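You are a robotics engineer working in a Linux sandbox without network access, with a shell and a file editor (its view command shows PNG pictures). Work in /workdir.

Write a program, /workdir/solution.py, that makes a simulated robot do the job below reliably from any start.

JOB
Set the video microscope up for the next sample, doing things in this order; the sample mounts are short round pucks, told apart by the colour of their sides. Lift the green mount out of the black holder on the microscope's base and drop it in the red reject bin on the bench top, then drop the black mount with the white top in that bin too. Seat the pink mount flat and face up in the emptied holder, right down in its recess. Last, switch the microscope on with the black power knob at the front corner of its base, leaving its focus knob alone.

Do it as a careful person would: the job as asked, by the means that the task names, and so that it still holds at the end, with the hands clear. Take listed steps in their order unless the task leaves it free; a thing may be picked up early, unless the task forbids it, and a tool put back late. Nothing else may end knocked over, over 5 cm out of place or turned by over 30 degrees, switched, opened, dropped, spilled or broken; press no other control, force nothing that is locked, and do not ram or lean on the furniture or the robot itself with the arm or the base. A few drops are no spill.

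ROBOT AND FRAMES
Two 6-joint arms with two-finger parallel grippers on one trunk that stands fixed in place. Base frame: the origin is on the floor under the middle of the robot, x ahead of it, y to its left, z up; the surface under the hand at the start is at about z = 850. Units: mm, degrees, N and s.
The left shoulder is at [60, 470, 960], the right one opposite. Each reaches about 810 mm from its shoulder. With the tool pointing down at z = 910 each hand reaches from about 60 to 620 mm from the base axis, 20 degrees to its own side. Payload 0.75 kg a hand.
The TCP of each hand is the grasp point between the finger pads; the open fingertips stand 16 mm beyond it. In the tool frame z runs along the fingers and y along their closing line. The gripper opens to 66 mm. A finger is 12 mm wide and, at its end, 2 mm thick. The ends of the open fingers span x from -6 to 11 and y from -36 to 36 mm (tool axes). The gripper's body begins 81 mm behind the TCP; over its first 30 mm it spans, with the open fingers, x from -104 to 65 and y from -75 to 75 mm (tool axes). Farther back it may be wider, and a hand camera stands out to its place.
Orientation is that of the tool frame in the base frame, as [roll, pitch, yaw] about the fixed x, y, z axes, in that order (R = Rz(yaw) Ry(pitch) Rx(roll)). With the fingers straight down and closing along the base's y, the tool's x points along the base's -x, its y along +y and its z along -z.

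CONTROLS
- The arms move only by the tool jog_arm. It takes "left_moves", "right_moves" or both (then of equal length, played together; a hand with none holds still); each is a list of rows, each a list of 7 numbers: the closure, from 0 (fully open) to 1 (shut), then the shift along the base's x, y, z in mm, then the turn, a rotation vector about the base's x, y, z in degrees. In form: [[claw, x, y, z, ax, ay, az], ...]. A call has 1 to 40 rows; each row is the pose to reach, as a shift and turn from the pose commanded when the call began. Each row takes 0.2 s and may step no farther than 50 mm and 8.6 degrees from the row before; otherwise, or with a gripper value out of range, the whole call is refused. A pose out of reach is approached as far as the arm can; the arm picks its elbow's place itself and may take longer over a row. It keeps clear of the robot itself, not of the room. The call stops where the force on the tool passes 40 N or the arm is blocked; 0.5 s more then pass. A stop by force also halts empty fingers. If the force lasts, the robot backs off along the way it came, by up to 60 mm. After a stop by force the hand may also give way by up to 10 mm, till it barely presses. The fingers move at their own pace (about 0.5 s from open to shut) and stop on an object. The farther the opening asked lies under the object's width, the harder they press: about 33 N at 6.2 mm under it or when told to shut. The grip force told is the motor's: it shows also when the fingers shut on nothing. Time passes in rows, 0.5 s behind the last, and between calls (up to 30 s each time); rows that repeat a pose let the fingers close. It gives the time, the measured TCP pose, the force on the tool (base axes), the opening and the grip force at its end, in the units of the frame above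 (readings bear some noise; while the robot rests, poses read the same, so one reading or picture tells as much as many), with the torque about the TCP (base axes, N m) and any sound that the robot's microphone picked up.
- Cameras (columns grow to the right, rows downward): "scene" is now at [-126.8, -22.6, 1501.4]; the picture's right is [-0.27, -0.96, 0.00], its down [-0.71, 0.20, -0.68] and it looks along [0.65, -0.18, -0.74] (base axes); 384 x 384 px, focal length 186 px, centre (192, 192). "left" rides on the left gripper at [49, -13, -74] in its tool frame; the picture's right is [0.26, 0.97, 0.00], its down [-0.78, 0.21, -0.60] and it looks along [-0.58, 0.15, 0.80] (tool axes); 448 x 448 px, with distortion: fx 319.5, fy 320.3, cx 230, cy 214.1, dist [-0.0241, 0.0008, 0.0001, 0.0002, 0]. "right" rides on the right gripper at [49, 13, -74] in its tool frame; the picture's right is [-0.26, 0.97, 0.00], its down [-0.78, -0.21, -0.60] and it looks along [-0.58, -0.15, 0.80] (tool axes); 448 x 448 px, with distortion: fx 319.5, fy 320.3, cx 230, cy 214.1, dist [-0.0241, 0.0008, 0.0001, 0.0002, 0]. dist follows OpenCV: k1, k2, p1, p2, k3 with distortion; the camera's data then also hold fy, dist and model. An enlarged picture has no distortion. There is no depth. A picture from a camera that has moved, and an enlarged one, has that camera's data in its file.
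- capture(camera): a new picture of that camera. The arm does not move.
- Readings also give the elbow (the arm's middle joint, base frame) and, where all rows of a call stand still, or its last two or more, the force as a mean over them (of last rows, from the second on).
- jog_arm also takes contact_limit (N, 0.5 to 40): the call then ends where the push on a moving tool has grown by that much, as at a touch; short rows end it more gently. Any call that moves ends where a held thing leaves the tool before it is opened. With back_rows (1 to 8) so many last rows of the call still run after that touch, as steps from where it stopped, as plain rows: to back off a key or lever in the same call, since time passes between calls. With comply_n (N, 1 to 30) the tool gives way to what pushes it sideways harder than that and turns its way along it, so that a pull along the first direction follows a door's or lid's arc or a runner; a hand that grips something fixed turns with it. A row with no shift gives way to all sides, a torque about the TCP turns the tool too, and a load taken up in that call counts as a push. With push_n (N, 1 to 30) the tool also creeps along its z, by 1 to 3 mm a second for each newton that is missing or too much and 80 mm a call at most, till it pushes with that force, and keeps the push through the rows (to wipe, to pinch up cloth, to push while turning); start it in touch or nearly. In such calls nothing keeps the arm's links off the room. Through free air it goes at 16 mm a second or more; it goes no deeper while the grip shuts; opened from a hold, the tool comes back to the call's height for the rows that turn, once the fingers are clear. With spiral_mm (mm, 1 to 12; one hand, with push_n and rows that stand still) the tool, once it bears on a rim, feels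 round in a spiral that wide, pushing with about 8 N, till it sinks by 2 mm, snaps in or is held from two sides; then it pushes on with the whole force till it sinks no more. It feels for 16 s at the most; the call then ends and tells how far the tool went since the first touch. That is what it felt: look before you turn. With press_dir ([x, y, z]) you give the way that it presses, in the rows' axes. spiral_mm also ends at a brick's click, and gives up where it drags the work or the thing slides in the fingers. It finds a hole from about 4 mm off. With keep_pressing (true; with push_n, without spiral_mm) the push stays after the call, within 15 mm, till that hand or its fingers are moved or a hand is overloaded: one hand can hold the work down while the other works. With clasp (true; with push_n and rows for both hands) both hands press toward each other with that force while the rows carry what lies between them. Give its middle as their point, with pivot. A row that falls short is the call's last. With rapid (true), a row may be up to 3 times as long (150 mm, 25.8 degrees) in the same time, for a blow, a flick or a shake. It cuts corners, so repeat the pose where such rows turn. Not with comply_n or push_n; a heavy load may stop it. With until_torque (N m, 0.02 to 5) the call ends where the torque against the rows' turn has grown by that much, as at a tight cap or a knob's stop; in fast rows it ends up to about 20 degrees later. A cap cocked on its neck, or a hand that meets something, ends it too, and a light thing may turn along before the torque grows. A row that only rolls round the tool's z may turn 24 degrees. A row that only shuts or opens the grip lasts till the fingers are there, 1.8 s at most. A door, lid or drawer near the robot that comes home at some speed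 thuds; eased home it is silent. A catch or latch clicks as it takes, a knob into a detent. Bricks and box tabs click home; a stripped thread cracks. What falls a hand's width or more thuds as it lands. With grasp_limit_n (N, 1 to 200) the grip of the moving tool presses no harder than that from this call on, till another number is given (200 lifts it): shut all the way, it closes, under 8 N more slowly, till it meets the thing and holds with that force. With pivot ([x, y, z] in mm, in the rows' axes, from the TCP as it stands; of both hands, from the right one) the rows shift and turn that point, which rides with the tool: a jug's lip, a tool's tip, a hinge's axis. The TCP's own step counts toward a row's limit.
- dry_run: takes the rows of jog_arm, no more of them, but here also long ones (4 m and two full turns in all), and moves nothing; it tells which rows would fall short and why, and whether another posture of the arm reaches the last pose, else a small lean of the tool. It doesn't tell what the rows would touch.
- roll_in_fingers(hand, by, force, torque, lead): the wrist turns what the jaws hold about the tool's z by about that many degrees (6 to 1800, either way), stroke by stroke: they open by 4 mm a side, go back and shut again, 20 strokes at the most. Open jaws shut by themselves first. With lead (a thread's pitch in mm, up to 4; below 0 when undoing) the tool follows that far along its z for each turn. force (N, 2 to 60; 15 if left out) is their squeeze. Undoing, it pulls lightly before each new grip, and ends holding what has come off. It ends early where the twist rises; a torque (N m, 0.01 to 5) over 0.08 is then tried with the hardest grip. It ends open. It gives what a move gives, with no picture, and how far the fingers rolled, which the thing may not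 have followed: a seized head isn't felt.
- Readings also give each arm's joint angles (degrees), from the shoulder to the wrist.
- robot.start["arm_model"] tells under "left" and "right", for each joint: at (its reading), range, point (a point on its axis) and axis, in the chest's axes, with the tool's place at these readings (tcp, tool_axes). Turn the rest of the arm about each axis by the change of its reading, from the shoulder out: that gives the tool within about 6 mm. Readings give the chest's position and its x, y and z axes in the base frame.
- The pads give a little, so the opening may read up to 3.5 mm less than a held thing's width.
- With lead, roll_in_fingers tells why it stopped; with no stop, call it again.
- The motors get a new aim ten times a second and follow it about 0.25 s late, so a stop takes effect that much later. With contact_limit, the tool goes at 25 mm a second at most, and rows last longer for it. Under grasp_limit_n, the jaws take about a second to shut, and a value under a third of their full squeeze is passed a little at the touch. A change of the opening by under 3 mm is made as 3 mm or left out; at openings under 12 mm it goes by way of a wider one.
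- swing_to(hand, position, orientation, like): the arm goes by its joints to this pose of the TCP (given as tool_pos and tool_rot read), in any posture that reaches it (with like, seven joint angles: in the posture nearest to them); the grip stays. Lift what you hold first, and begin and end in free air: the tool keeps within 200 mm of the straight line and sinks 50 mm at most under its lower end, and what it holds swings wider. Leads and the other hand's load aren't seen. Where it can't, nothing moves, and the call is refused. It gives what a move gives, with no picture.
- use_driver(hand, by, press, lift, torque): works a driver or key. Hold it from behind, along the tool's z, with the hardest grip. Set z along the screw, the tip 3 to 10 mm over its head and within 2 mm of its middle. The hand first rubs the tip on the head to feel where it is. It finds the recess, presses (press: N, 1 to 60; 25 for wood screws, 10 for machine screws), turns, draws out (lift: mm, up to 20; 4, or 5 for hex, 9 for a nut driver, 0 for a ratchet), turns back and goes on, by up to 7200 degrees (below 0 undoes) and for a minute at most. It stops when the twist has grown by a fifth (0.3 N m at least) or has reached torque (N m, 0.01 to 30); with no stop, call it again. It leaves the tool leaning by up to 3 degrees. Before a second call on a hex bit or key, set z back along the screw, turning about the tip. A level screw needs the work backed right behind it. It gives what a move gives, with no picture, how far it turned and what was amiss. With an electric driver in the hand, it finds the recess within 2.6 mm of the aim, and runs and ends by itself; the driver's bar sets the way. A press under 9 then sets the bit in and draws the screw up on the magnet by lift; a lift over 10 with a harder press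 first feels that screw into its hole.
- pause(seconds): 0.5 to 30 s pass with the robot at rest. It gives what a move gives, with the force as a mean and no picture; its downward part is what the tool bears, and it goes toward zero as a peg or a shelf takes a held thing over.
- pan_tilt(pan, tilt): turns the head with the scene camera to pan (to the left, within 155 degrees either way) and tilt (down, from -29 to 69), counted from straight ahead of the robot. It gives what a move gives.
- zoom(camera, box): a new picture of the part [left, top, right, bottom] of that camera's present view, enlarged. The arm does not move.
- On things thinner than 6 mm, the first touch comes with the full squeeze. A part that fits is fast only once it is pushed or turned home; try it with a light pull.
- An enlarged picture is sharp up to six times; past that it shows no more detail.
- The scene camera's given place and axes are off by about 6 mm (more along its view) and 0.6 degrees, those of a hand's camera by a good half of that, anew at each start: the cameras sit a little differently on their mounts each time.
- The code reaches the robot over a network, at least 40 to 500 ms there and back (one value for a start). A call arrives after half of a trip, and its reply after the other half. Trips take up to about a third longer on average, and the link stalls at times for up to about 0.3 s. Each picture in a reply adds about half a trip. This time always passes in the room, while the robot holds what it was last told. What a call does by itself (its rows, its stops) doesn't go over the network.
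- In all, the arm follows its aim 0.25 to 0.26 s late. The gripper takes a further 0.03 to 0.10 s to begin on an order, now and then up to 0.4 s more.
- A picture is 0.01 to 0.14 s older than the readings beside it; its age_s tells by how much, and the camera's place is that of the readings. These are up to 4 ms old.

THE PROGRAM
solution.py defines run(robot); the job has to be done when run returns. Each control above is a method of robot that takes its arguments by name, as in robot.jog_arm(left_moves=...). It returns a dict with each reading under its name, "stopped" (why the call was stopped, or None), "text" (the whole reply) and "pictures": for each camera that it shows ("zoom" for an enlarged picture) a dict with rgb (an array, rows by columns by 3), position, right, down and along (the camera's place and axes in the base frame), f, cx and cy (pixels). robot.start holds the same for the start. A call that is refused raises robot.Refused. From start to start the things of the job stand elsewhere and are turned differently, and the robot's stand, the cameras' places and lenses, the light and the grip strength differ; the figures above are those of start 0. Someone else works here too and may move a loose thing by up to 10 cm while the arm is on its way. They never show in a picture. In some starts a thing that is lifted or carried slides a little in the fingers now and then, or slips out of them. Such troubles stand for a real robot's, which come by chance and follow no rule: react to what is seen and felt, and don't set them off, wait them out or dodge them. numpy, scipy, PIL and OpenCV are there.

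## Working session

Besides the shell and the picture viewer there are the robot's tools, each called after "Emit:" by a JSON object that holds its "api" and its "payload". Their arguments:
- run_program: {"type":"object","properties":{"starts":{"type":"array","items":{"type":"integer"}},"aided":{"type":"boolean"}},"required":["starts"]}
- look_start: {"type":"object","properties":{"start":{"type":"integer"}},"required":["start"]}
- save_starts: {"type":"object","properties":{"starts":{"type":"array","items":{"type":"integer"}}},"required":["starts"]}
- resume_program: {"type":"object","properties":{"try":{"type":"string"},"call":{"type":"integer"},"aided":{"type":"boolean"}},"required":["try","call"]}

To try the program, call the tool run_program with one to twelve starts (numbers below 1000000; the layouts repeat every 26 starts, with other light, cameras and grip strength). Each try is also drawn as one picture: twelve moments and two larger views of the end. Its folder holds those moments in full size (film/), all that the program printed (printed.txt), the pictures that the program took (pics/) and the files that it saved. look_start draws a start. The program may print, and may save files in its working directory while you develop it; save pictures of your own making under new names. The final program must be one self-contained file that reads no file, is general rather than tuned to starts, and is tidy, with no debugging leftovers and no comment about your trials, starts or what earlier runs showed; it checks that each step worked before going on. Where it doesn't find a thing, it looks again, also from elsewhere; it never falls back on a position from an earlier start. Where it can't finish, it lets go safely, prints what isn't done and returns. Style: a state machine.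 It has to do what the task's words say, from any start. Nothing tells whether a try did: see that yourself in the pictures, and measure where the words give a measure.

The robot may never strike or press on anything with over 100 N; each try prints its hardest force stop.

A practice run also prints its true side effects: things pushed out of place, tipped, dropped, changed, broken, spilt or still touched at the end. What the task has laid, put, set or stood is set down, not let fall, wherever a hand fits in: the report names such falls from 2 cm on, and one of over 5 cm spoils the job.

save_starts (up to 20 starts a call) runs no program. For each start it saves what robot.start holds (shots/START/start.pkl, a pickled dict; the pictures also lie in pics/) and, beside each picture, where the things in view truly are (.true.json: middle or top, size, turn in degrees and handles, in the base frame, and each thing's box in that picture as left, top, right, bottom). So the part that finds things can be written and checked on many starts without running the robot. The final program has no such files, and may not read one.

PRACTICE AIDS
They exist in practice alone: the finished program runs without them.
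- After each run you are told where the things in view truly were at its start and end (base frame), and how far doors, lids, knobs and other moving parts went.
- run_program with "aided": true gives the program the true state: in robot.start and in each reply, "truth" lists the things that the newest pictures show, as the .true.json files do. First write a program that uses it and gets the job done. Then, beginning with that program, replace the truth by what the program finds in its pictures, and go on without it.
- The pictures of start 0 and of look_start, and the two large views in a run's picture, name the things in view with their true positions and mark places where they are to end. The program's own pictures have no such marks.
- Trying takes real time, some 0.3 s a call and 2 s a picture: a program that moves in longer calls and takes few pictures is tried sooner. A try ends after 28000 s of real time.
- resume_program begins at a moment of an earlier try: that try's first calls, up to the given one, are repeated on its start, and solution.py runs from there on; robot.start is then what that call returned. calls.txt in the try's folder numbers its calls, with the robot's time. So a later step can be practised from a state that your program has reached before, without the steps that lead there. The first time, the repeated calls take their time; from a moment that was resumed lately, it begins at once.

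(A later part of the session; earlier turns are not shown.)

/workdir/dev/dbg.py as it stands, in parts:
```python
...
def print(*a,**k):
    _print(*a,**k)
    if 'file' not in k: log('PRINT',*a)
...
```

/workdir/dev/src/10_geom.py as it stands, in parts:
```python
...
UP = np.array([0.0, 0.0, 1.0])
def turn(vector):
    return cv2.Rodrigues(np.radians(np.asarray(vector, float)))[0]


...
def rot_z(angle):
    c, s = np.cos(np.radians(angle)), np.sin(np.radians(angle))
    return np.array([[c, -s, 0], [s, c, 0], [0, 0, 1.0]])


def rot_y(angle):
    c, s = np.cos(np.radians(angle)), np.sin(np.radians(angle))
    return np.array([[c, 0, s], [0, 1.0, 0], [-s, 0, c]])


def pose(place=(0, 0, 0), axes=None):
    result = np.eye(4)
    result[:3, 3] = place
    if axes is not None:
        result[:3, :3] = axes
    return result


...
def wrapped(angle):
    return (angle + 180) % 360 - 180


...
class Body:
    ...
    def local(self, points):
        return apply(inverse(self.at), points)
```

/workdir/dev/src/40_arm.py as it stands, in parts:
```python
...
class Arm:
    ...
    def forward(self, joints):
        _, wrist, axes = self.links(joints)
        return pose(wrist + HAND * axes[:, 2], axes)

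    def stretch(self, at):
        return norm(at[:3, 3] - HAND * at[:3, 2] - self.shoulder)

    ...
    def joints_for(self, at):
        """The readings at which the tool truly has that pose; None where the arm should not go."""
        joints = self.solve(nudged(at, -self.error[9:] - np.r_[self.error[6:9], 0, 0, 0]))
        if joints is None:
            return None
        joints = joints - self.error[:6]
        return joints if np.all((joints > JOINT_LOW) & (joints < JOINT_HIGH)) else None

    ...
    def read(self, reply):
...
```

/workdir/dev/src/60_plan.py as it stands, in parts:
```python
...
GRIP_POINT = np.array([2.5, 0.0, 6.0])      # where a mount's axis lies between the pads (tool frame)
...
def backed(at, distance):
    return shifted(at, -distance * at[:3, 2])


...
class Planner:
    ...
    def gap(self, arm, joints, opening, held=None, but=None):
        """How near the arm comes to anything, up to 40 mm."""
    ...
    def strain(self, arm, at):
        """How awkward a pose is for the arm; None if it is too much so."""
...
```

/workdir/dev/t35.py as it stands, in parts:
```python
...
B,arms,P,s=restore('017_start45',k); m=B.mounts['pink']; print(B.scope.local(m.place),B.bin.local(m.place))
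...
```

```bash
cd /workdir/dev; cat src/10_geom.py src/20_models.py src/40_arm.py; cat t35.py t36.py t26.py
```

```text
from copy import copy
from enum import Enum, auto
from functools import partial
from itertools import product

import cv2
import numpy as np
from scipy.spatial import ConvexHull
from scipy.spatial.transform import Rotation

# ------------------------------------------------------------------------------------------
# Poses: 4 x 4 matrices, in mm; angles are in degrees
# ------------------------------------------------------------------------------------------

UP = np.array([0.0, 0.0, 1.0])


def turn(vector):
    return cv2.Rodrigues(np.radians(np.asarray(vector, float)))[0]


def turn_of(matrix):
    return Rotation.from_matrix(matrix).as_rotvec(degrees=True)


def rot_z(angle):
    c, s = np.cos(np.radians(angle)), np.sin(np.radians(angle))
    return np.array([[c, -s, 0], [s, c, 0], [0, 0, 1.0]])


def rot_y(angle):
    c, s = np.cos(np.radians(angle)), np.sin(np.radians(angle))
    return np.array([[c, 0, s], [0, 1.0, 0], [-s, 0, c]])


def pose(place=(0, 0, 0), axes=None):
    result = np.eye(4)
    result[:3, 3] = place
    if axes is not None:
        result[:3, :3] = axes
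    return result


def inverse(a):
    return pose(-a[:3, :3].T @ a[:3, 3], a[:3, :3].T)


def apply(a, points):
    return np.asarray(points, float) @ a[:3, :3].T + a[:3, 3]


def shifted(a, shift):
    return pose(a[:3, 3] + shift, a[:3, :3])


def nudged(a, step):
    """The pose shifted by step[:3] and turned about its own origin by step[3:]."""
    return pose(a[:3, 3] + step[:3], turn(step[3:]) @ a[:3, :3])


def step_between(a, b):
    return np.r_[b[:3, 3] - a[:3, 3], turn_of(b[:3, :3] @ a[:3, :3].T)]


def norm(vector):
    return float(np.linalg.norm(vector))


def bearing(vector):
    return float(np.degrees(np.arctan2(vector[1], vector[0])))


def angle_between(a, b):
    return float(np.degrees(np.arccos(np.clip(np.dot(a, b) / norm(a) / norm(b), -1, 1))))


def wrapped(angle):
    return (angle + 180) % 360 - 180


def within(point, xs, ys, margin=0.0):
    return xs[0] - margin < point[0] < xs[1] + margin and ys[0] - margin < point[1] < ys[1] + margin


def spread(*sigmas):
    return np.diag(np.square(np.array(sigmas, float)) + 1e-8)


class Solid:
    """A convex piece of a thing. colour names the test that its pixels pass, if there is one; gloss
    is how far in from its outline it mirrors other colours."""

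    def __init__(self, corners, colour=None, name="", gloss=0.0):
        self.corners = np.array(corners, float)
        self.planes = np.unique(ConvexHull(self.corners).equations.round(6), axis=0)
        self.middle = self.corners.mean(axis=0)
        self.radius = np.linalg.norm(self.corners - self.middle, axis=1).max()
        self.low, self.high = self.corners.min(axis=0), self.corners.max(axis=0)
        self.colour, self.name, self.gloss = colour, name, gloss

    def entry(self, eye, rays, margin=0.0):
        """How many times its length each ray goes before it enters the solid grown by margin."""
        result = np.full(len(rays), np.inf)
        off_axis = np.linalg.norm(np.cross(self.middle - eye, rays), axis=1)
        near = off_axis < (self.radius + 2 * abs(margin)) * np.linalg.norm(rays, axis=1)
        if near.any():
            height = self.planes[:, :3] @ eye + self.planes[:, 3] - margin
            slope = rays[near] @ self.planes[:, :3].T
            slope[slope == 0] = 1e-9
            enter = np.where(slope < 0, -height / slope, 0).max(axis=1)
            leave = np.where(slope > 0, -height / slope, np.inf).min(axis=1)
            result[near] = np.where(enter < leave, enter, np.inf)
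        return result

    def distance(self, points):
        """A lower bound of the distance of each point, below zero inside."""
        return (points @ self.planes[:, :3].T + self.planes[:, 3]).max(axis=1)


def box(xs, ys, zs):
    return [(x, y, z) for x in xs for y in ys for z in zs]


def chamfered(xs, ys, zs, cut):
    inner = [(low + cut, high - cut) for low, high in (xs, ys, zs)]
    return box(xs, *inner[1:]) + box(inner[0], ys, inner[2]) + box(*inner[:2], zs)


def cylinder(radius, zs, x=0.0, y=0.0, sides=36):
    angles = np.arange(sides) * 2 * np.pi / sides
    return [(x + radius * np.cos(a), y + radius * np.sin(a), z) for a in angles for z in zs]


class Body:
    """A rigid thing: its solids and its pose in the base frame."""

    def __init__(self, solids, at):
        self.solids = solids
        self.at = at

    @property
    def place(self):
        return self.at[:3, 3]

    @property
    def yaw(self):
        return bearing(self.at[:3, 0])

    @property
    def corners(self):
        return apply(self.at, np.vstack([solid.corners for solid in self.solids]))

    def local(self, points):
        return apply(inverse(self.at), points)


# ------------------------------------------------------------------------------------------
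# Shapes of the things of the job and of the hand
# ------------------------------------------------------------------------------------------

BENCH_Z = 850.0
MOUNT_RADIUS, MOUNT_HEIGHT = 18.85, 26.0
TWO_TONED = ("green", "black")      # these mounts have a white face

# The microscope's frame has its origin on the bench under the holder, x toward its back.
BASE_TOP, RECESS_FLOOR, HOLDER_TOP = 35.0, 41.0, 46.9
RECESS_HALF, HOLDER_HALF, HOLDER_CUT = 22.0, 30.0, 1.15
BASE_XS, BASE_YS = (-143, 222), (-219, 115)
BENCH_FRONT = -316
POWER_KNOB = (-100.0, 70.0, BASE_TOP)
FOCUS_KNOB = (0.0, -120.0, BASE_TOP)
CAPTURE_BUTTON = (-100.0, -170.0, 43.0)
KNOB_OFF, KNOB_ON = 45.0, -45.0
BAR_TOP = 23.5

BIN_HEIGHT = 99.0
BIN_XS, BIN_YS = (-104, 103), (-69.5, 69.5)


def knob_solids(at, name):
    return [Solid(apply(at, cylinder(16.2, (0, 7.2))), "black", name),
            Solid(apply(at, box((-15.8, 15.8), (-3.8, 3.8), (6, BAR_TOP))), "black", name + " bar")]


def microscope_solids():
    outer, inner, wall = (-HOLDER_HALF, HOLDER_HALF), RECESS_HALF, (RECESS_FLOOR, HOLDER_TOP)
    holder = [chamfered(outer, outer, (BASE_TOP, RECESS_FLOOR), HOLDER_CUT)]
    for side in ((inner, outer[1]), (outer[0], -inner)):
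        holder += [chamfered(side, outer, wall, HOLDER_CUT), chamfered(outer, side, wall, HOLDER_CUT)]
    return [Solid(corners, "black", "holder") for corners in holder] + [
        Solid(box(BASE_XS, BASE_YS, (0, BASE_TOP)), None, "base"),
        Solid(cylinder(34, (169, 189)), None, "ring light"),
        Solid(cylinder(21.6, (189, 345)), "black", "tube"),
        Solid(box((-26, 26), (-26, 26), (345, 400)), None, "head"),
        Solid(box((10, 175), (-25, 25), (200, 290)), None, "clamp"),
        Solid(cylinder(13, (BASE_TOP, 460), 150, sides=8), None, "post"),
        Solid(box((142.2, 151), (-248, -70.1), (99.3, 237.7)), "black", "monitor"),
        Solid(box((149, 167), (-178.2, -139.9), (BASE_TOP, 140)), "black", "monitor"),
        Solid(cylinder(10.7, (38, 46), *CAPTURE_BUTTON[:2]), "blue", "button"),
        *knob_solids(pose(FOCUS_KNOB, rot_z(60)), "focus")]


def neighbour_solids():
    """The room of the instruments to both sides of the microscope and its bin."""
    return [Solid(box((-170, 300), (-900, -452), (0, 92))), Solid(box((-150, 300), (-900, -478), (0, 170))),
            Solid(box((-185, 300), (275, 700), (0, 150)))]


def bin_solids():
    """An open parts bin; its low end leans out toward its own x."""
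    (back, front), (right, left), foot, lip = BIN_XS, BIN_YS, 87, 54
    profile = ((back, 0), (back, BIN_HEIGHT), (62, BIN_HEIGHT), (front, lip), (foot, 0))
    pieces = [box((back, foot), BIN_YS, (0, 3)), box((back, back + 3), BIN_YS, (0, BIN_HEIGHT))]
    pieces += [[(x, y, z) for x, z in profile for y in ys] for ys in ((right, right + 3), (left - 3, left))]
    labelled_end = box((foot - 3, foot), BIN_YS, (0,)) + box((front - 3, front), BIN_YS, (lip,))
    return [Solid(corners, "red", "bin") for corners in pieces + [labelled_end]]


class Mount(Body):
    """A sample mount; its frame is at its middle, with z toward its face."""

    def __init__(self, colour, at):
        half, cut = MOUNT_HEIGHT / 2, 0.9
        top = half - 2.2 * (colour in TWO_TONED)
        side = cylinder(MOUNT_RADIUS, (cut - half, top - cut)) + cylinder(MOUNT_RADIUS - cut, (-half, top))
        solids = [Solid(side, colour, colour, gloss=1.2)]
        if colour in TWO_TONED:
            solids.append(Solid(cylinder(MOUNT_RADIUS - 0.3, (top, half + 0.5)), "white", "face"))
        super().__init__(solids, at)
        self.colour = colour

    def posed(self, at):
        """The same mount at another pose."""
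        other = copy(self)
        other.at = at
        return other

    @property
    def axis(self):
        return self.at[:3, 2]

    @property
    def lying(self):
        return abs(self.axis[2]) < 0.5

    @property
    def depth(self):
        """How far its lowest point is below its middle."""
        upright = min(abs(self.axis[2]), 1.0)
        return MOUNT_HEIGHT / 2 * upright + MOUNT_RADIUS * np.sqrt(1 - upright ** 2)


def finger_solids(opening, colour=None):
    solids = []
    for side in (-1, 1):
        tip, waist, root = (box(xs, [side * (opening / 2 + y) for y in ys], (z,)) for xs, ys, z in (
            ((-1.8, 8.1), (0, 1.7), 16), ((-18.3, 16.9), (4.5, 23.4), -30), ((-30, 26), (5, 30), -60)))
        solids += [Solid(tip + waist, colour, "finger"), Solid(waist + root, None, "finger")]
    return solids


def skin(corners, gap):
    """Points over a solid given by eight corners in the order of box()."""
    grid = np.array(corners, float).reshape(2, 2, 2, 3)
    for axis in range(3):
        low, high = np.take(grid, 0, axis), np.take(grid, 1, axis)
        count = int(np.linalg.norm(high - low, axis=-1).max() // gap) + 2
        grid = np.moveaxis(np.linspace(low, high, count), 0, axis)
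    inner = np.zeros(grid.shape[:3], bool)
    inner[1:-1, 1:-1, 1:-1] = True
    return grid[~inner]


def hand_parts(opening, camera):
    """The corners of the hand's parts in the tool frame; camera is the hand camera's pose there."""
    block = pose((-82.5, 0, -104.7), rot_y(25))
    return [*(solid.corners for solid in finger_solids(opening)),
            *(box((-22, 22), (s * opening / 2, s * (opening / 2 + 26)), (-81, -60)) for s in (-1, 1)),
            box((-25, 28), (-75, 75), (-122, -81)),
            box((-32, 32), (-35, 35), (-235, -122)),
            apply(block, box((-21, 21), (-21, 21), (-23, 0))),
            apply(camera, box((-8, 8), (-8, 8), (-16, 0)))]


def hand_points(opening, camera):
    """Points all over the hand, closer together toward the fingertips."""
    return np.vstack([skin(corners, 9 if k < 4 or k > 7 else 14 if k < 7 else 24)
                      for k, corners in enumerate(hand_parts(opening, camera))])

# ------------------------------------------------------------------------------------------
# One arm: kinematics, what its pictures tell of its true pose, and moves against its friction
# ------------------------------------------------------------------------------------------

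UPPER_ARM, FOREARM, HAND = np.array([59.55, 0.0, 300.0]), 300.0, 199.8
JOINT_LOW = np.array([-120, -60, 8, -160, 12, -168.0])
JOINT_HIGH = np.array([120, 68, 165, 160, 122, 168.0])
FULL_OPENING = 66.0

# A joint trails its command: by SAG at the middle of a dead band that is SLACK wide each way.
SAG = np.array([0.0, -1.15, -0.4, 0.0, 0.0, 0.0])
SLACK = np.array([0.18, 1.0, 0.45, 0.28, 0.28, 0.25])
FINE = np.array([0.03, 0.04, 0.06, 0.2, 0.12, 0.3])

# The readings' errors: joint offsets, a shift of the whole arm, and a rest that fades as it moves.
OFFSET_SIGMAS, SHIFT_SIGMAS = (2.0, 0.7, 0.7, 3.5, 1.5, 2.0), (9.0, 9.0, 2.0)
REST_SIGMAS = (1.5, 1.5, 1.5, 0.4, 0.4, 0.4)


class Trouble(Exception):
    """A step did not work out; the job looks again and goes on from what it finds."""


def is_smooth(path):
    """Whether a path of joint angles has no gaps and no leaps."""
    return all(joints is not None for joints in path) and np.abs(np.diff(path, axis=0)).max(initial=0) < 30


class Arm:
    def __init__(self, robot, side):
        self.robot, self.side = robot, side
        self.sign = 1 if side == "right" else -1
        self.shoulder = np.array([60.0, -470.0 * self.sign, 960.0])
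        self.error = np.zeros(15)
        self.doubt = spread(*OFFSET_SIGMAS, *SHIFT_SIGMAS, *REST_SIGMAS)
        self.slack = SLACK.copy()
        self.lead = np.zeros(6)     # where each joint's command lies in its dead band
        self.joints = None
        self.read(robot.start)
        self.joints_at_look = self.joints
        self.first_view = View(robot.start["pictures"][side])
        self.camera = inverse(self.forward(self.joints)) @ self.first_view.at
        self.camera_set = self.calibrated = False
        self.claw = 1 - min(self.opening / FULL_OPENING, 1.0)
        self.held = None            # the Mount in the fingers, posed in the tool frame

    # Kinematics

    def links(self, joints):
        """The elbow, the wrist and the tool's axes."""
        s = self.sign
        axes = rot_z(s * joints[0]) @ rot_y(joints[1])
        elbow = self.shoulder + axes @ UPPER_ARM
        axes = axes @ rot_y(joints[2])
        wrist = elbow + FOREARM * axes[:, 2]
        return elbow, wrist, axes @ rot_z(s * joints[3]) @ rot_y(joints[4]) @ rot_z(s * joints[5])

    def forward(self, joints):
        _, wrist, axes = self.links(joints)
        return pose(wrist + HAND * axes[:, 2], axes)

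    def stretch(self, at):
        return norm(at[:3, 3] - HAND * at[:3, 2] - self.shoulder)

    def solve(self, at):
        """The joint angles for a tool pose, elbow up and wrist bent forward; None if too far."""
        wrist = at[:3, 3] - HAND * at[:3, 2] - self.shoulder
        upper = norm(UPPER_ARM)
        cosine = (wrist @ wrist - upper ** 2 - FOREARM ** 2) / (2 * upper * FOREARM)
        if abs(cosine) >= 1:
            return None
        bend, crank = np.arccos(cosine), np.arctan2(UPPER_ARM[0], UPPER_ARM[2])
        shoulder = np.degrees(np.arctan2(norm(wrist[:2]), wrist[2]) - crank
                              - np.arctan2(FOREARM * np.sin(bend), upper + FOREARM * cosine))
        elbow = np.degrees(bend + crank)
        rest = (rot_z(bearing(wrist)) @ rot_y(shoulder + elbow)).T @ at[:3, :3]
        return np.array([self.sign * bearing(wrist), shoulder, elbow, self.sign * bearing(rest[:, 2]),
                         angle_between(rest[:, 2], UP), self.sign * bearing((-rest[2, 0], rest[2, 1]))])

    def true_pose(self, joints, error=None):
        error = self.error if error is None else error
        return nudged(self.forward(joints + error[:6]), error[9:] + np.r_[error[6:9], 0, 0, 0])

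    def joints_for(self, at):
        """The readings at which the tool truly has that pose; None where the arm should not go."""
        joints = self.solve(nudged(at, -self.error[9:] - np.r_[self.error[6:9], 0, 0, 0]))
        if joints is None:
            return None
        joints = joints - self.error[:6]
        return joints if np.all((joints > JOINT_LOW) & (joints < JOINT_HIGH)) else None

    @property
    def at(self):
        return self.true_pose(self.joints)

    def solids(self):
        """Rough shapes of the arm as it stands, in the base frame."""
        elbow, wrist, _ = self.links(self.joints + self.error[:6])
        block = np.array(box(*[(-34, 34)] * 3), float)
        parts = [np.vstack([a + block, b + block]) for a, b in ((self.shoulder, elbow), (elbow, wrist))]
        parts += [apply(self.at, corners) for corners in hand_parts(self.opening, self.camera)]
        return [Solid(corners) for corners in parts]

    # Readings and pictures

    def read(self, reply):
        axes = Rotation.from_euler("xyz", reply[self.side + "_tool_rot"], degrees=True).as_matrix()
        told = np.delete(np.array(reply[self.side + "_joint angles"], float), 2)
        joints = self.solve(pose(reply[self.side + "_tool_pos"], axes))
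        if joints is None or np.abs(joints - told).max() > 2:
            joints = told
        self.joints = joints
        self.opening = float(reply[self.side + "_gripper_width"])

    def read_at_rest(self, reply):
        """Reads a reply to a call that left the joints' commands as they were."""
        before = self.joints
        self.read(reply)
        self.lead = np.clip(self.lead - (self.joints - before), -self.slack, self.slack)

    def rest(self):
        self.read_at_rest(self.robot.pause(seconds=0.5))

    def take_view(self):
        """A picture of the hand camera, posed where the camera is believed to be."""
        self.rest()
        view = View(self.robot.capture(camera=self.side)["pictures"][self.side])
        keep = np.exp(-np.sqrt((norm(self.joints - self.joints_at_look) + 0.3) / 60))
        fade = np.r_[np.ones(9), np.full(6, keep)]
        self.error = self.error * fade
        self.doubt = self.doubt * np.outer(fade, fade)
        self.doubt[9:, 9:] += (1 - keep ** 2) * spread(*REST_SIGMAS)
        self.joints_at_look = self.joints
        if not self.camera_set:
            self.set_camera(view)
        return self.posed_view(view, self.at)

    def posed_view(self, view, at):
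        """The hand camera's view with the tool at that pose."""
        view = copy(view)
        view.at = at @ self.camera
        view.riders = [Body(finger_solids(self.opening), inverse(self.camera))]
        return view

    def set_camera(self, view):
        """Finds how the camera truly sits on the hand from the outlines of the open fingers."""
        view.at = self.camera
        fingers = Body(finger_solids(self.opening, "black"), np.eye(4))
        match = view.fit([fingers], [], {view: spread(3, 3, 4, 0.05, 0.05, 0.05)}, (30, 16, 8, 4, 2))
        if match.share > 0.5:
            self.camera, self.camera_set = view.at, True

    def camera_slopes(self):
        base = self.at @ self.camera
        return np.column_stack([step_between(base, self.true_pose(self.joints, self.error + step) @ self.camera)
                                for step in 0.01 * np.eye(15)]) / 0.01

    def camera_doubt(self):
        slopes = self.camera_slopes()
        return slopes @ self.doubt @ slopes.T

    def learn(self, camera_at, remaining):
        """Takes in the camera's pose as fitted to a picture, with the covariance that remains."""
        slopes, before = self.camera_slopes(), self.camera_doubt()
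        gain = self.doubt @ slopes.T @ np.linalg.inv(before)
        for _ in range(2):
            self.error = self.error + gain @ step_between(self.at @ self.camera, camera_at)
        self.doubt = self.doubt - gain @ (before - remaining) @ gain.T

    # Moves

    def line(self, start, goal, gap=10.0):
        """Joint angles along a straight move of the tool; None if it leaves the arm's range."""
        step = step_between(start, goal)
        count = int(max(norm(step[:3]) / gap, norm(step[3:]) / 4)) + 1
        path = [self.joints_for(nudged(start, step * (i + 1) / count)) for i in range(count)]
        return path if is_smooth(path) else None

    def timed(self, path, speed):
        """The path cut into rows of at most speed mm, easing in and out."""
        path = np.array([self.joints, *path])
        poses = [self.forward(joints) for joints in path]
        steps = [step_between(a, b) for a, b in zip(poses, poses[1:])]
        lengths = [max(norm(s[:3]), 5 * norm(s[3:]), 4 * np.abs(d).max(), 1e-6)
                   for s, d in zip(steps, np.diff(path, axis=0))]
        marks = np.r_[0, np.cumsum(lengths)]
        rows, done = [], 0.0
        while done < marks[-1]:
            done = min(done + min(speed, 5 + done, 2.5 + 0.45 * (marks[-1] - done)), marks[-1])
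            rows.append(np.array([np.interp(done, marks, column) for column in path.T]))
        return rows

    def follow(self, path, speed):
        """Runs along a path of joint angles, each joint's command leading it through its friction.
        Returns why the robot stopped short, or None."""
        rows = self.timed(path, speed)
        while rows:
            start, lead_before = self.joints, self.lead
            aim, lead, heading = start.copy(), self.lead.copy(), np.zeros(6)
            origin = last = self.forward(start + lead + SAG)
            moves = []
            while rows and len(moves) < 36:
                going = np.abs(rows[0] - aim) > FINE
                heading[going] = np.sign(rows[0] - aim)[going]
                aim[going] = rows.pop(0)[going]
                lead[going] = (heading * self.slack)[going]
                step = step_between(last, self.forward(aim + lead + SAG))
                pieces = int(max(norm(step[:3]) / 46, norm(step[3:]) / 8)) + 1
                for i in range(pieces):
                    row = step_between(origin, nudged(last, step * (i + 1) / pieces))
                    moves.append([float(value) for value in (self.claw, *row)])
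                last = nudged(last, step)
            reply = self.robot.jog_arm(**{self.side + "_moves": moves + moves[-1:]})
            self.read(reply)
            if reply["stopped"]:
                self.lead = np.zeros(6)
                return reply["stopped"]
            self.note_friction(start, lead_before, aim + lead, heading)
        return None

    def note_friction(self, start, lead_before, command, heading):
        """Keeps track of the dead bands from how each joint answered its command."""
        trailing = command - self.joints
        moved = (self.joints - start) * heading > FINE
        crossed = moved & (lead_before * heading < 0) & (np.abs(self.joints - start) < 6)
        stuck = ~moved & (trailing * heading > self.slack)
        extra = (trailing * heading - self.slack) / 2
        self.slack = np.clip(self.slack + np.where(crossed | stuck, 0.6 * extra, 0), 0.4 * SLACK, 1.8 * SLACK)
        self.lead = np.where(moved, heading * self.slack, np.clip(trailing, -self.slack, self.slack))

    def run(self, path, speed):
        if path is None:
            raise Trouble(f"the {self.side} arm cannot reach there")
        stopped = self.follow(path, speed)
        if self.held and self.opening < MOUNT_HEIGHT - 6:
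            colour, self.held = self.held.colour, None
            raise Trouble(f"the {colour} mount slipped out of the fingers")
        if stopped:
            raise Trouble(f"the {self.side} arm was stopped: {stopped}")

    def go(self, goal, speed=12.0, tolerance=3.0, tries=3):
        """A straight move, made good until the tool is within tolerance of the goal."""
        for _ in range(tries):
            self.run(self.line(self.at, goal), speed)
            if norm(self.at[:3, 3] - goal[:3, 3]) < tolerance:
                return

    def set_opening(self, opening):
        self.claw = 1 - min(float(opening) / FULL_OPENING, 1.0)
        self.read_at_rest(self.robot.jog_arm(**{self.side + "_moves": [[self.claw, 0, 0, 0, 0, 0, 0]] * 4}))


exec(open('/workdir/dev/t26.py').read().split("if __name__")[0])
d='/workdir/runs/017_start45'; S=pickle.load(open(d+'/snaps.pkl','rb')); k=[i for i,s in enumerate(S) if s['state']=='PLAN' and s['job']['step']==2][0]
B,arms,P,s=restore('017_start45',k); m=B.mounts['pink']; print(B.scope.local(m.place),B.bin.local(m.place))
for a in arms:
    res=[]
    for az,t,o in product(range(-180,180,6),(-30,-15,0,15,30,45,60),(58,48,44)):
        at=grip_pose(m,az,t); st=P.strain(a,at)
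        if st is not None:
            g=min(P.gap(a,q,o,None,m) if (q:=a.joints_for(backed(at,dd))) is not None else -99 for dd in (0,25,55,90)); res.append((round(g,1),az,t,o,round(st,1)))
    print(a.side,bearing(m.place-a.shoulder),sorted(res,reverse=True)[:12])
    for t in (0,15,30,45,60):
        g=P.grip(a,m,(t,)); print('  ',t,g and (round(g.azimuth),round(g.cost,1),g.opening),end='')
    print()
exec(open('/workdir/dev/t35.py').read().split("for a in arms")[0])
def why(arm,at,o,but):
    pts=apply(at,hand_points(o,arm.camera)); loc=hand_points(o,arm.camera); out=[]
    for body in B.bodies(but)+[B.neighbours]:
        l=body.local(pts)
        for so in body.solids:
            dd=so.distance(l); out.append((round(float(dd.min()),1),so.name or 'nb',loc[dd.argmin()].round().tolist()))
    return sorted(out)[:3]
print({c:B.scope.local(x.place) for c,x in B.mounts.items()})
for az,t,o in [(72,45,58),(66,30,48),(90,45,44),(90,15,48),(90,0,48),(-6,60,44),(45,0,48)]: print(az,t,o,why(arms[1],grip_pose(m,az,t),o,m))
v=View(loadpic(d+'/pics/206_zoom.png')); v.at=v.at@s['bench']['fix']; cv2.imwrite('m.png',draw(v,B.bodies(),600/v.size[0]))
# planner tests on the state of real runs (snaps)
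exec(open('/workdir/dev/v.py').read())
import time
def restore(run,k):
    d=(glob.glob(f'/workdir/runs/{run}')+sorted(glob.glob(f'/workdir/runs/{run}*')))[0]; S=pickle.load(open(d+'/snaps.pkl','rb')); s=[x for x in S if x['state']==k][0] if isinstance(k,str) else S[k]
    class R: start=pickle.load(open(f'/workdir/shots/{int(d.split("start")[-1])%26}/start.pkl','rb'))
    arms=[Arm(R,h) for h in ('left','right')]
    for a,x in zip(arms,s['arms']):
        a.__dict__.update(x); a.held=x['held'] and Mount(*x['held'])
    b=s['bench']; B=bench_of(dict(scope=b['scope'][1],knob=b['knob'][1],bin=b['bin'] and b['bin'][1],mounts={c:m[1] for c,m in b['mounts'].items()})); B.arms=arms
    return B,arms,Planner(B,arms),s
if __name__=='__main__':
  for d in sorted(glob.glob('/workdir/runs/01[23]_*')):
    run=d.split('/')[-1]; B,arms,P,s=restore(run,'CHECK_BIN'); un=B.bin_floor(12); N=len(un); out=run
    for _ in range(3):
        t=time.time(); o=cheapest(P.bin_viewpoint(a,un) for a in arms)
        un=un[~o.arm.posed_view(o.arm.first_view,o.at).visible(un,[B.bin],3.)]; out+=' | %s c%.0f left %d%% %.1fs'%(o.arm.side[0],o.cost,100*len(un)/N,time.time()-t)
        if len(un)<12: break
    o=cheapest(P.knob_turn(a) for a in arms)
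    print(out,'| knob',o and '%s c%.1f gap%.0f tilt%.0f'%(o.arm.side[0],o.cost,o.gap,angle_between(o.at[:3,2],-UP)),o and [o.arm.joints_for(o.poses[k])[3:].round() for k in (0,-1)])
```

```bash
cd /workdir/dev; python3 t35.py; python3 t36.py; cat src/50_bench.py
```

```text
[-139.1 -242.5   12.9] [-30.4 115.5  12.9]
left -46.87713949125581 [(np.float64(-3.4), -18, 60, 44, np.float64(5.5)), (np.float64(-4.3), -24, 60, 44, np.float64(5.9)), (np.float64(-5.1), -18, 60, 48, np.float64(5.5)), (np.float64(-5.4), -24, 60, 48, np.float64(5.9)), (np.float64(-5.8), -30, 60, 44, np.float64(7.9)), (np.float64(-6.8), -30, 60, 48, np.float64(7.9)), (np.float64(-7.5), -18, 60, 58, np.float64(5.5)), (np.float64(-8.6), -72, 60, 58, np.float64(5.4)), (np.float64(-8.6), -72, 60, 48, np.float64(5.4)), (np.float64(-8.6), -72, 60, 44, np.float64(5.4)), (np.float64(-8.8), -24, 60, 58, np.float64(5.9)), (np.float64(-8.8), -30, 60, 58, np.float64(7.9))]
   0 None   15 None   30 None   45 None   60 None
right 39.09759204683093 [(np.float64(-1.3), -6, 60, 44, np.float64(2.7)), (np.float64(-1.3), -108, -30, 44, np.float64(3.8)), (np.float64(-1.4), 96, 45, 48, np.float64(4.2)), (np.float64(-1.4), 90, 45, 44, np.float64(2.9)), (np.float64(-1.4), 84, 30, 44, np.float64(4.1)), (np.float64(-1.4), 72, 45, 58, np.float64(1.2)), (np.float64(-1.4), 72, 45, 48, np.float64(1.2)), (np.float64(-1.4), 66, 30, 48, np.float64(1.7)), (np.float64(-1.4), 66, 30, 44, np.float64(1.7)), (np.float64(-1.4), 60, 60, 58, np.float64(8.2)), (np.float64(-1.4), 60, 45, 58, np.float64(3.6)), (np.float64(-1.4), 60, 30, 58, np.float64(1.3))]
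   0 None   15 None   30 None   45 None   60 None
[-139.1 -242.5   12.9] [-30.4 115.5  12.9]
{'pink': array([-139.1, -242.5,   12.9]), 'blue': array([-209. ,  169.3,   13. ])}
72 45 58 [(-1.5, 'bin', [0.0, 29.0, -81.0]), (-0.1, 'bin', [28.0, 48.0, -95.0]), (17.5, 'bin', [12.0, -42.0, -7.0])]
66 30 48 [(-1.4, 'bin', [0.0, -24.0, -81.0]), (-0.2, 'bin', [28.0, 48.0, -95.0]), (14.4, 'base', [-2.0, 24.0, 16.0])]
90 45 44 [(-0.7, 'bin', [2.0, -52.0, -60.0]), (1.8, 'bin', [-12.0, 75.0, -81.0]), (13.6, 'base', [-2.0, -22.0, 16.0])]
90 15 48 [(-1.5, 'bin', [28.0, -48.0, -81.0]), (1.8, 'bin', [28.0, 75.0, -81.0]), (13.6, 'base', [-16.0, -28.0, -22.0])]
90 0 48 [(-1.0, 'bin', [50.0, 19.0, -77.0]), (8.4, 'base', [-13.0, -27.0, -15.0]), (21.0, 'bin', [28.0, 61.0, -95.0])]
-6 60 44 [(-5.3, 'base', [-3.0, 31.0, 1.0]), (-1.1, 'bin', [-30.0, -52.0, -60.0]), (1.0, 'bin', [-25.0, -75.0, -81.0])]
45 0 48 [(-1.1, 'bin', [16.0, -52.0, -52.0]), (4.2, 'base', [-13.0, 27.0, -15.0]), (13.8, 'bin', [67.0, 15.0, -85.0])]
# ------------------------------------------------------------------------------------------
# The bench: where its things are, as the cameras show them
# ------------------------------------------------------------------------------------------

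HEAD_POSES = ((0, 45), (-30, 45), (30, 45), (0, 28))
TILES = ((-170, 130), (-190, -130), (-130, -390))      # from the holder; they cover the work area
SEARCH_SPOTS = ((-260, -80), (-240, -330), (-100, -340), (-260, 130), (-130, -100), (-130, 120))
TIPPED_PENALTY = 0.08       # in doubt, a mount is taken to stand face up


class Bench:
    def __init__(self, robot, arms):
        self.robot, self.arms = robot, arms
        self.scope = self.knob = self.bin = self.neighbours = None
        self.mounts = {}                # those that are known to stand free, by colour
        self.pile = []                  # where mounts lie in the bin, in its frame
        self.overview = None
        self.scene_fix = np.eye(4)      # how the scene camera truly sits

    def bodies(self, but=None):
        found = (self.scope, self.knob, self.bin, *self.mounts.values())
        return [body for body in found if body is not None and body is not but]

    def spot(self, x, y, z=0.0):
        return apply(self.scope.at, (x, y, z))

    def in_bin(self, point, margin=0.0):
        return self.bin is not None and within(self.bin.local(point), BIN_XS, BIN_YS, margin)

    def in_holder(self, point):
        return norm(self.scope.local(point)[:2]) < RECESS_HALF

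    def is_open(self, point):
        """Whether the point is in the work area, where a hand can get."""
        local = self.scope.local(point)
        return within(local, (BENCH_FRONT, 130), (-620, 400)) and all(
            solid.distance(local[None])[0] > 0 for solid in self.neighbours.solids)

    def levels(self, point):
        """The heights on which a mount may rest there."""
        local, heights = self.scope.local(point), []
        if norm(local[:2]) < 32:
            heights.append(RECESS_FLOOR if norm(local[:2]) < 8 else HOLDER_TOP)
        elif within(local, BASE_XS, BASE_YS, 3):
            heights.append(BASE_TOP)
        if not within(local, BASE_XS, BASE_YS, 8):
            heights.append(3.0 if self.in_bin(point) else 0.0)
        return BENCH_Z + np.array(heights)

    # The scene camera

    def turn_head(self, pan, tilt):
        self.robot.pan_tilt(pan=pan, tilt=tilt)
        self.robot.pause(seconds=0.5)
        self.overview = View(self.robot.capture(camera="scene")["pictures"]["scene"])

    def zoom(self, pixel, half):
        half = min(max(half, 32), self.overview.size.min() / 2)
        u, v = np.clip(pixel, half, self.overview.size - half)
        area = [float(edge) for edge in (u - half, v - half, u + half, v + half)]
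        view = View(self.robot.zoom(camera="scene", box=area)["pictures"]["zoom"])
        view.at = view.at @ self.scene_fix
        view.riders = [Body(arm.solids(), inverse(view.at)) for arm in self.arms]
        return view

    def scene_view(self, point, radius):
        return self.zoom(self.overview.project(point), radius * self.overview.scale(point))

    def find_microscope(self):
        """Finds the microscope by the green mount in its holder, and sets the scene camera by it."""
        for head in HEAD_POSES:
            self.turn_head(*head)
            wide = self.zoom(self.overview.size / 2, 0.7 * self.overview.focal[0])
            for patch in wide.patches("green", 9)[:3]:
                place = wide.on_level(patch.mean(axis=0), BENCH_Z + RECESS_FLOOR + MOUNT_HEIGHT / 2)
                if place is not None and self.fit_microscope(self.scene_view(place + (0, -60, 50), 230), place):
                    return True
        return False

    def fit_microscope(self, view, near):
        green, given = Mount("green", pose(near)), view.at
        for patch in view.patches("green", 20)[:1]:
            view.centre_on(green, [], patch)
        for yaw in (0, 8, -8, 16, -16, 24, -24, 32, -32):
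            view.at = given
            scope = Body(microscope_solids(), pose((*green.place[:2], BENCH_Z), rot_z(yaw)))
            free = {scope: spread(20, 20, 0, 0, 0, 3), view: spread(6, 6, 8, 0.6, 0.6, 0.6)}
            if view.fit([scope], [green], free, (16, 12, 8, 5, 3, 2)).share > 0.6:
                self.scope, self.scene_fix = scope, inverse(given) @ view.at
                self.neighbours = Body(neighbour_solids(), scope.at)
                self.knob = Body(knob_solids(np.eye(4), "power"), scope.at @ pose(POWER_KNOB, rot_z(KNOB_OFF)))
                self.notice_knob(view)
                self.notice_mount(view, "green")
                return True
        return False

    def scan(self, colours):
        """Looks over the whole work area for the bin and the mounts of those colours."""
        for colour in colours:
            self.mounts.pop(colour, None)
        views = [self.scene_view(self.spot(x, y), 240) for x, y in TILES]
        for view in reversed(views):
            if self.notice_bin(view):
                break
        for colour in colours:
            score, mount = self.search(views, colour)
            if score > 0.5:
                self.mounts[colour] = mount

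    def is_bare(self, view, point, radius):
        """Whether the picture shows nothing but light bench top around the point."""
        ring = np.vstack([cylinder(r, (0,), sides=16) for r in np.linspace(5, radius, 5)]) + point
        colours = view.colours_at(view.project(ring)[None])[0]
        plain = (colours.min(axis=1) > 0.5) & (np.ptp(colours, axis=1) < 0.13)
        return bool(np.mean(plain & view.shows(ring)) > 0.96)

    # Finding things in any picture

    def notice_knob(self, view):
        """Measures how the power knob is turned; None if the picture does not tell."""
        best, angle = 0.55, None
        for guess in np.arange(-90, 90, 22.5):
            knob = Body(self.knob.solids, self.scope.at @ pose(POWER_KNOB, rot_z(guess)))
            view.fit([knob], self.bodies(self.knob), {knob: spread(1.5, 1.5, 0.5, 0, 0, 12)}, (6, 3, 2))
            score, sight = view.likeness(knob, self.bodies(self.knob))
            if score > best and sight > 0.6:
                best, angle = score, (knob.yaw - self.scope.yaw + 90) % 180 - 90
        if angle is not None:
            self.knob.at = self.scope.at @ pose(POWER_KNOB, rot_z(angle))
        return angle

    def notice_bin(self, view):
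        """Finds the bin where it was, or else by its red patch; False if the picture does not show it."""
        others = [body for body in self.bodies(self.bin) if not self.in_bin(body.place)]
        solids = self.bin.solids if self.bin else bin_solids()

        def settled(body):
            reach = np.clip(12 * view.scale(body.place), 8, 20)
            match = view.fit([body], others, {body: spread(15, 15, 2, 0, 0, 8)}, (reach, reach / 2, 4, 3))
            body.at = pose((*body.place[:2], BENCH_Z), rot_z(body.yaw))
            score, sight = view.likeness(body, others)
            return score * (sight > 0.3) * (view.shows(body.corners).mean() > 0.6), body

        known = self.bin and settled(Body(solids, self.bin.at))
        found = [known] if known else []
        if not known or known[0] < 0.85:
            patches = view.patches("red", 300)
            place = view.on_level(np.vstack(patches).mean(axis=0), BENCH_Z + 50) if patches else None
            if place is not None:
                guesses = [Body(solids, pose(place - 50 * UP, rot_z(yaw))) for yaw in range(0, 360, 15)]
                for guess in guesses:
                    view.centre_on(guess, others, np.vstack(patches))
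                guesses.sort(key=lambda guess: -view.likeness(guess, others)[0])
                found += [settled(guess) for guess in guesses[:5]]
        score, body = max(found, key=lambda pair: pair[0] + 0.05 * (pair is known), default=(0, None))
        if score > 0.78:
            self.bin = body
        return score > 0.78

    def settle(self, view, mount, known=False):
        """Fits a guessed mount to the picture and tells how well it is then shown."""
        others = self.bodies(self.mounts.get(mount.colour))
        free = {mount: spread(8, 8, 0.5, 0, 0, 15 * mount.lying)}
        reach = np.clip(6 * view.scale(mount.place), 4, 16)
        match = view.fit([mount], others, free, (reach, reach / 2, 2))
        score, sight = view.likeness(mount, others)
        if mount.colour == "black":     # much else is black, so its outline has to match as well
            score *= min(1.0, match.share / (0.2 if known else 0.55))
        return score * min(1.0, sight / 0.45)

    def search(self, views, colour):
        """The best showing of that mount anywhere in the pictures: (score, mount)."""
        lying = [rot_z(yaw) @ rot_y(90) for yaw in range(0, 360 if colour in TWO_TONED else 180, 30)]
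        others, best = self.bodies(self.mounts.get(colour)), (0.0, None)
        for family, penalty in (([np.eye(3)], 0.0), ([rot_y(180)] + lying, TIPPED_PENALTY)):
            samples = [Mount(colour, pose(axes=axes)) for axes in family]
            guesses = [(view.likeness(guess, others)[0], view, guess) for view in views
                       for patch, sample in product(view.patches(colour, 12)[:14], samples)
                       for guess in self.guesses(view, sample, patch, others)]
            for _, view, guess in sorted(guesses, key=lambda entry: -entry[0])[:4]:
                best = max(best, (self.settle(view, guess) - penalty, guess), key=lambda found: found[0])
            if best[0] > 0.78 or colour == "blue":
                break
        return best

    def guesses(self, view, sample, patch, others):
        """Mounts turned like the sample that would rest on something and show as that patch."""
        found = []
        for level in BENCH_Z + np.array([0.0, BASE_TOP, RECESS_FLOOR]):
            place = view.on_level(patch.mean(axis=0), level + sample.depth)
            if place is None or not self.is_open(place):
                continue
            if not 0.08 < len(patch) / (view.scale(place) ** 2 * 4 * MOUNT_RADIUS ** 2) < 1.8:
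                continue
            knobs = [self.knob.place, self.spot(*FOCUS_KNOB), self.spot(*CAPTURE_BUTTON)]
            if min(norm(np.cross(knob + 8 * UP - view.place, view.ray(patch.mean(axis=0)))) for knob in knobs) < 12:
                continue
            mount = sample.posed(pose(place, sample.at[:3, :3]))
            view.centre_on(mount, others, patch)
            if not (self.is_open(mount.place) and view.shows(mount.place, 12 * view.scale(mount.place))):
                continue
            for height in self.levels(mount.place):
                if abs(height - level) < 4:
                    found.append(mount.posed(pose((*mount.place[:2], height + mount.depth), mount.at[:3, :3])))
        return found

    def notice_mount(self, view, colour):
        """Finds the mount where it was, or else anywhere in the picture; None if it is not shown."""
        found = []
        if colour in self.mounts:
            mount = self.mounts[colour].posed(self.mounts[colour].at)
            found.append((self.settle(view, mount, known=True) - TIPPED_PENALTY * (mount.axis[2] < 0.9), mount))
        if not found or found[0][0] < 0.75 or mount.axis[2] < 0.9:
            found.append(self.search([view], colour))
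        score, mount = max(found, key=lambda pair: pair[0])
        if score < 0.55:
            return None
        self.mounts[colour] = mount
        self.notice_face(view, mount)
        return mount

    def notice_face(self, view, mount):
        """Turns a mount of one colour end for end if the specimen shows that its face is the other end."""
        toward = view.place - mount.place
        slant = mount.axis @ toward / norm(toward)
        end = np.sign(slant) * MOUNT_HEIGHT / 2
        points = apply(mount.at, np.vstack([cylinder(r, (end,), sides=12) for r in (1.5, 3.5)]))
        if mount.colour == "pink" and abs(slant) > 0.3 and view.visible(points, self.bodies(mount)).all():
            plain = has_colour("pink", view.colours_at(view.project(points)[None])).mean() > 0.85
            if plain == (slant > 0):
                mount.at = mount.at @ pose(axes=rot_y(180))

    # The hand cameras

    def look(self, arm):
        """A picture of the hand camera. What it shows of the microscope corrects the arm's pose."""
        view = arm.take_view()
        if arm.held:
            self.notice_held(arm, view)
        believed, doubt = view.at, arm.camera_doubt()
        for searching in (False, True):
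            begin_at = view.turned_onto(self.scope) if searching else None
            match = view.fit([self.scope, self.knob], self.bodies(), {view: doubt}, (12, 8, 5, 3, 2), begin_at)
            view.anchored = match.share > 0.6 and match.hits > 40 and match.surprise < 7
            if view.anchored:
                arm.learn(view.at, match.doubts[view])
                break
            view.at = believed
            if match.expected < 80:
                break
        return view

    def notice_held(self, arm, view):
        """Measures how the mount lies in the fingers: much as before, unless it is seen to have slid."""
        axes = arm.at[:3, :3]
        frame = np.kron(np.eye(2), axes)
        found = []
        for shift in (None, (0, 0, 0), (6, 0, 3), (0, 0, 8), (-5, 0, 0), (10, 0, 8)):
            doubt = spread(6, 0.7, 6, 1, 14, 1) if shift else spread(1.5, 0.7, 1.5, 0.4, 0.4, 0.4)
            mount = arm.held.posed(shifted(arm.at @ arm.held.at, axes @ (shift or (0, 0, 0))))
            match = view.fit([mount], [self.scope], {mount: frame @ doubt @ frame.T}, (18, 12, 6, 3, 2)[not shift:])
            found.append((0.7 * view.likeness(mount, [self.scope])[0] + 0.3 * match.share - 0.07 * bool(shift), mount))
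            if found[-1][0] > 0.86:
                break
        view.held_score, mount = max(found, key=lambda pair: pair[0])
        if view.held_score > 0.55:
            arm.held = mount.posed(inverse(arm.at) @ mount.at)
        view.riders.append(arm.held.posed(inverse(arm.camera) @ arm.held.at))

    def bin_floor(self, step=2):
        """A grid of points over the inside of the bin, about as high as the mounts that lie there."""
        return apply(self.bin.at, box(np.arange(-97, 84, step), np.arange(-63, 64, step), (16,)))

    def notice_in_bin(self, view, colour):
        """Whether the picture shows that mount in the bin: a broad patch, dark or not red, where none lay before."""
        points = self.bin_floor()
        seen = view.visible(points, [self.bin], 2.0)
        colours = view.colours_at(view.project(points)[None])[0]
        foreign = (colours[:, 0] < 1.25 * colours[:, 1] + 0.04) & (colours[:, 1] > 0.07)
        light = np.float32(colours[:, 0] * (seen & ~foreign)).reshape(-1, 64)
        around = cv2.morphologyEx(light, cv2.MORPH_CLOSE, np.ones((25, 25), np.uint8)).ravel()
        covered = np.uint8(seen & (foreign | (colours[:, 0] < 0.4 * around))).reshape(-1, 64)
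        covered = cv2.morphologyEx(covered, cv2.MORPH_CLOSE, np.ones((3, 3), np.uint8))
        disc = cv2.getStructuringElement(cv2.MORPH_ELLIPSE, (9, 9))
        covered = cv2.morphologyEx(covered, cv2.MORPH_OPEN, disc, borderValue=0).ravel() > 0
        local, green = self.bin.local(points), seen & has_colour("green", colours)
        earlier = self.pile + ([np.median(local[green], axis=0)] if colour != "green" and green.sum() > 8 else [])
        for place in earlier:
            covered &= np.linalg.norm(local - place, axis=1) > 36
        if 45 < covered.sum() < 900:
            self.pile.append(np.median(local[covered], axis=0))
            return True
        return False

    def is_seated(self, view, colour):
        """Whether the picture shows the mount face up, with the outline that it has right down in the recess."""
        mount = self.notice_mount(view, colour)
        if not (mount and view.anchored and self.in_holder(mount.place) and mount.axis[2] > 0):
            return False
        seated, others = mount.posed(pose(self.spot(0, 0, RECESS_FLOOR + MOUNT_HEIGHT / 2))), self.bodies(mount)
        match = view.fit([seated], others, {seated: spread(3, 3, 0.3, 0, 0, 0)}, (8, 5, 3, 2))
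        off_middle = np.abs(self.scope.local(seated.place)[:2]).max()
        return match.share > 0.75 and view.likeness(seated, others)[0] > 0.92 and off_middle < 4.5

    def look_for(self, arm, colour, around=False):
        """Finds the mount with the hand camera; that it rests on its support corrects the arm's pose.
        With around, the other things in the picture are found anew, too."""
        view = self.look(arm)
        if around:
            self.notice_bin(self.scene_view(self.bin.place + 40 * UP, 230))
            for other in list(self.mounts.values()):
                if other.colour != colour and view.visible(other.place[None], [])[0]:
                    self.notice_mount(view, other.colour)
        mount = self.notice_mount(view, colour)
        if mount and abs(mount.axis[2]) > 0.99:
            seen = mount.posed(mount.at)
            free = {view: arm.camera_doubt(), seen: spread(8, 8, 0.5, 0.3, 0.3, 0)}
            match = view.fit([seen], self.bodies(mount), free, (4, 3, 2))
            if match.share > 0.5 and match.surprise < 6:
                arm.learn(view.at, match.doubts[view])
                mount.at = pose(seen.place, mount.at[:3, :3])
        return mount
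```

View /workdir/dev/m.png

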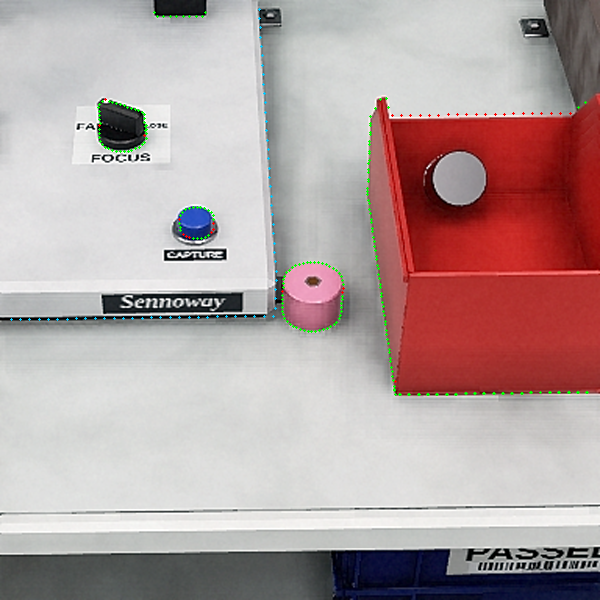

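```bash
cd /workdir/dev; cat > t37.py <<'P'
exec(open('/workdir/dev/t35.py').read().split("for a in arms")[0])
print('scope',B.scope.place,B.scope.yaw,'bin',B.bin.place,B.bin.yaw, 'bin rel', B.scope.local(B.bin.place), wrapped(B.bin.yaw-B.scope.yaw))
import json
for n in range(26):
    import glob
    f=glob.glob(f'/workdir/shots/{n}/pics/*scene*.true.json')
    if n==19: print(open(f[0]).read()[:1500])
P
python3 t37.py
```

```text
[-139.1 -242.5   12.9] [-30.4 115.5  12.9]
scope [697.2 179.8 850. ] 0.43105301284411107 bin [ 591.2 -179.   850. ] 0.440089452096523 bin rel [-108.7 -358.    -0. ] 0.009036439252412265
{"time_s": 0.0, "things": [{"name": "rough mount", "centre": [690.0, 180.0, 904.0], "size": [37.0, 37.0, 26.0], "yaw": 0.0, "tilt": 0, "foot_top_z": [891.0, 917.0], "box": [159, 158, 166, 166]}, {"name": "rough mount", "centre": [424.0, -4.0, 863.0], "size": [37.0, 37.0, 26.0], "yaw": -49.0, "tilt": 0, "foot_top_z": [850.0, 876.0], "box": [193, 202, 202, 212]}, {"name": "polished mount", "centre": [551.0, -64.0, 863.0], "size": [37.0, 37.0, 26.0], "yaw": 96.0, "tilt": 0, "foot_top_z": [850.0, 876.0], "box": [206, 183, 214, 192]}, {"name": "video microscope stage", "top": [690.0, 180.0, 891.0], "size": [44.0, 44.0], "yaw": -90.0}, {"name": "video microscope power switch", "centre": [590.0, 250.0, 896.0], "handles": [[590.0, 250.0, 904.0]], "moves": "turns", "axis": [0.0, 0.0, -1.0], "pivot": [590.0, 250.0, 885.0], "now": 0.0, "shut_open": [0.0, 90.0], "box": [142, 172, 150, 180]}, {"name": "housing dryer heat dial", "centre": [570.0, -315.0, 951.0], "handles": [[570.0, -315.0, 959.0]], "moves": "turns", "axis": [0.0, 0.0, -1.0], "pivot": [570.0, -315.0, 940.0], "now": 0.0, "shut_open": [0.0, 120.0], "box": [262, 167, 271, 175]}, {"name": "polisher speed dial",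 "centre": [555.0, 505.0, 951.0], "handles": [[555.0, 505.0, 959.0]], "moves": "turns", "axis": [0.0, 0.0, -1.0], "pivot": [555.0, 505.0, 940.0], "now": 0.0, "shut_open": [0.0, 120.0], "box": [83, 167, 92, 175]}, {"name": "housing dryer lid", "centre": [690.0, -450.0, 991.0], "handles": [[594.0, -450.0, 988.0]], "moves": 
```

```bash
cd /workdir/dev; cat > t38.py <<'P'
exec(open('/workdir/dev/t35.py').read().split("for a in arms")[0])
import time
def gp(m,az,t,side,up):
    axes=rot_z(az)@turn((side,0,0))@rot_y(180-t)
    return pose(m.place+(2.5+4*abs(t)/60+up)*UP-axes@GRIP_POINT,axes)
for a in arms[1:]:
  for lim in (582,590,597):
    MOST_STRETCH=lim
    res=[];t0=time.time()
    for az,t,sd,up in product(range(-180,180,10),range(-30,61,10),(-24,-18,-12,-6,0,6,12,18,24),(0,3)):
        at=gp(m,az,t,sd,up); st=P.strain(a,at)
        if st is not None:
            g=P.gap(a,a.joints_for(at),46,None,m)
            if g>2:
                g=min(g,*(P.gap(a,q,46,None,m) if (q:=a.joints_for(backed(at,dd))) is not None else -99 for dd in (25,55,90))); res.append((round(float(g),1),az,t,sd,up,round(float(st),1),round(a.stretch(a.forward(a.joints_for(at))))))
    print(lim,len(res),time.time()-t0)
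    for sd in (0,6,12,18,24): print('  ',sd,sorted([r for r in res if abs(r[3])==sd],reverse=True)[:3])
P
python3 t38.py; grep -n "MOST_STRETCH\|stretch" notes* 2>/dev/null | head
```

```text
[-139.1 -242.5   12.9] [-30.4 115.5  12.9]
582 2 2.115396022796631
   0 []
   6 []
   12 []
   18 [(3.8, 90, 10, -18, 3, 4.2, 579)]
   24 [(2.7, 90, 10, -24, 3, 2.4, 563)]
590 3 2.3960025310516357
   0 []
   6 []
   12 []
   18 [(3.8, 90, 10, -18, 3, 4.2, 579)]
   24 [(2.8, -90, 0, 24, 3, 7.1, 584), (2.7, 90, 10, -24, 3, 2.4, 563)]
597 9 2.6910650730133057
   0 []
   6 []
   12 [(3.9, 90, 10, -12, 3, 6.6, 595), (3.8, 90, 10, -12, 0, 6.5, 595), (-1.5, -90, -10, 12, 3, 7.8, 592)]
   18 [(3.8, 90, 10, -18, 3, 4.2, 579), (0.8, -80, 0, 18, 3, 7.9, 593)]
   24 [(2.8, -90, 0, 24, 3, 7.1, 584), (2.8, -100, 0, 24, 3, 9.1, 595), (2.7, 90, 10, -24, 3, 2.4, 563)]
```

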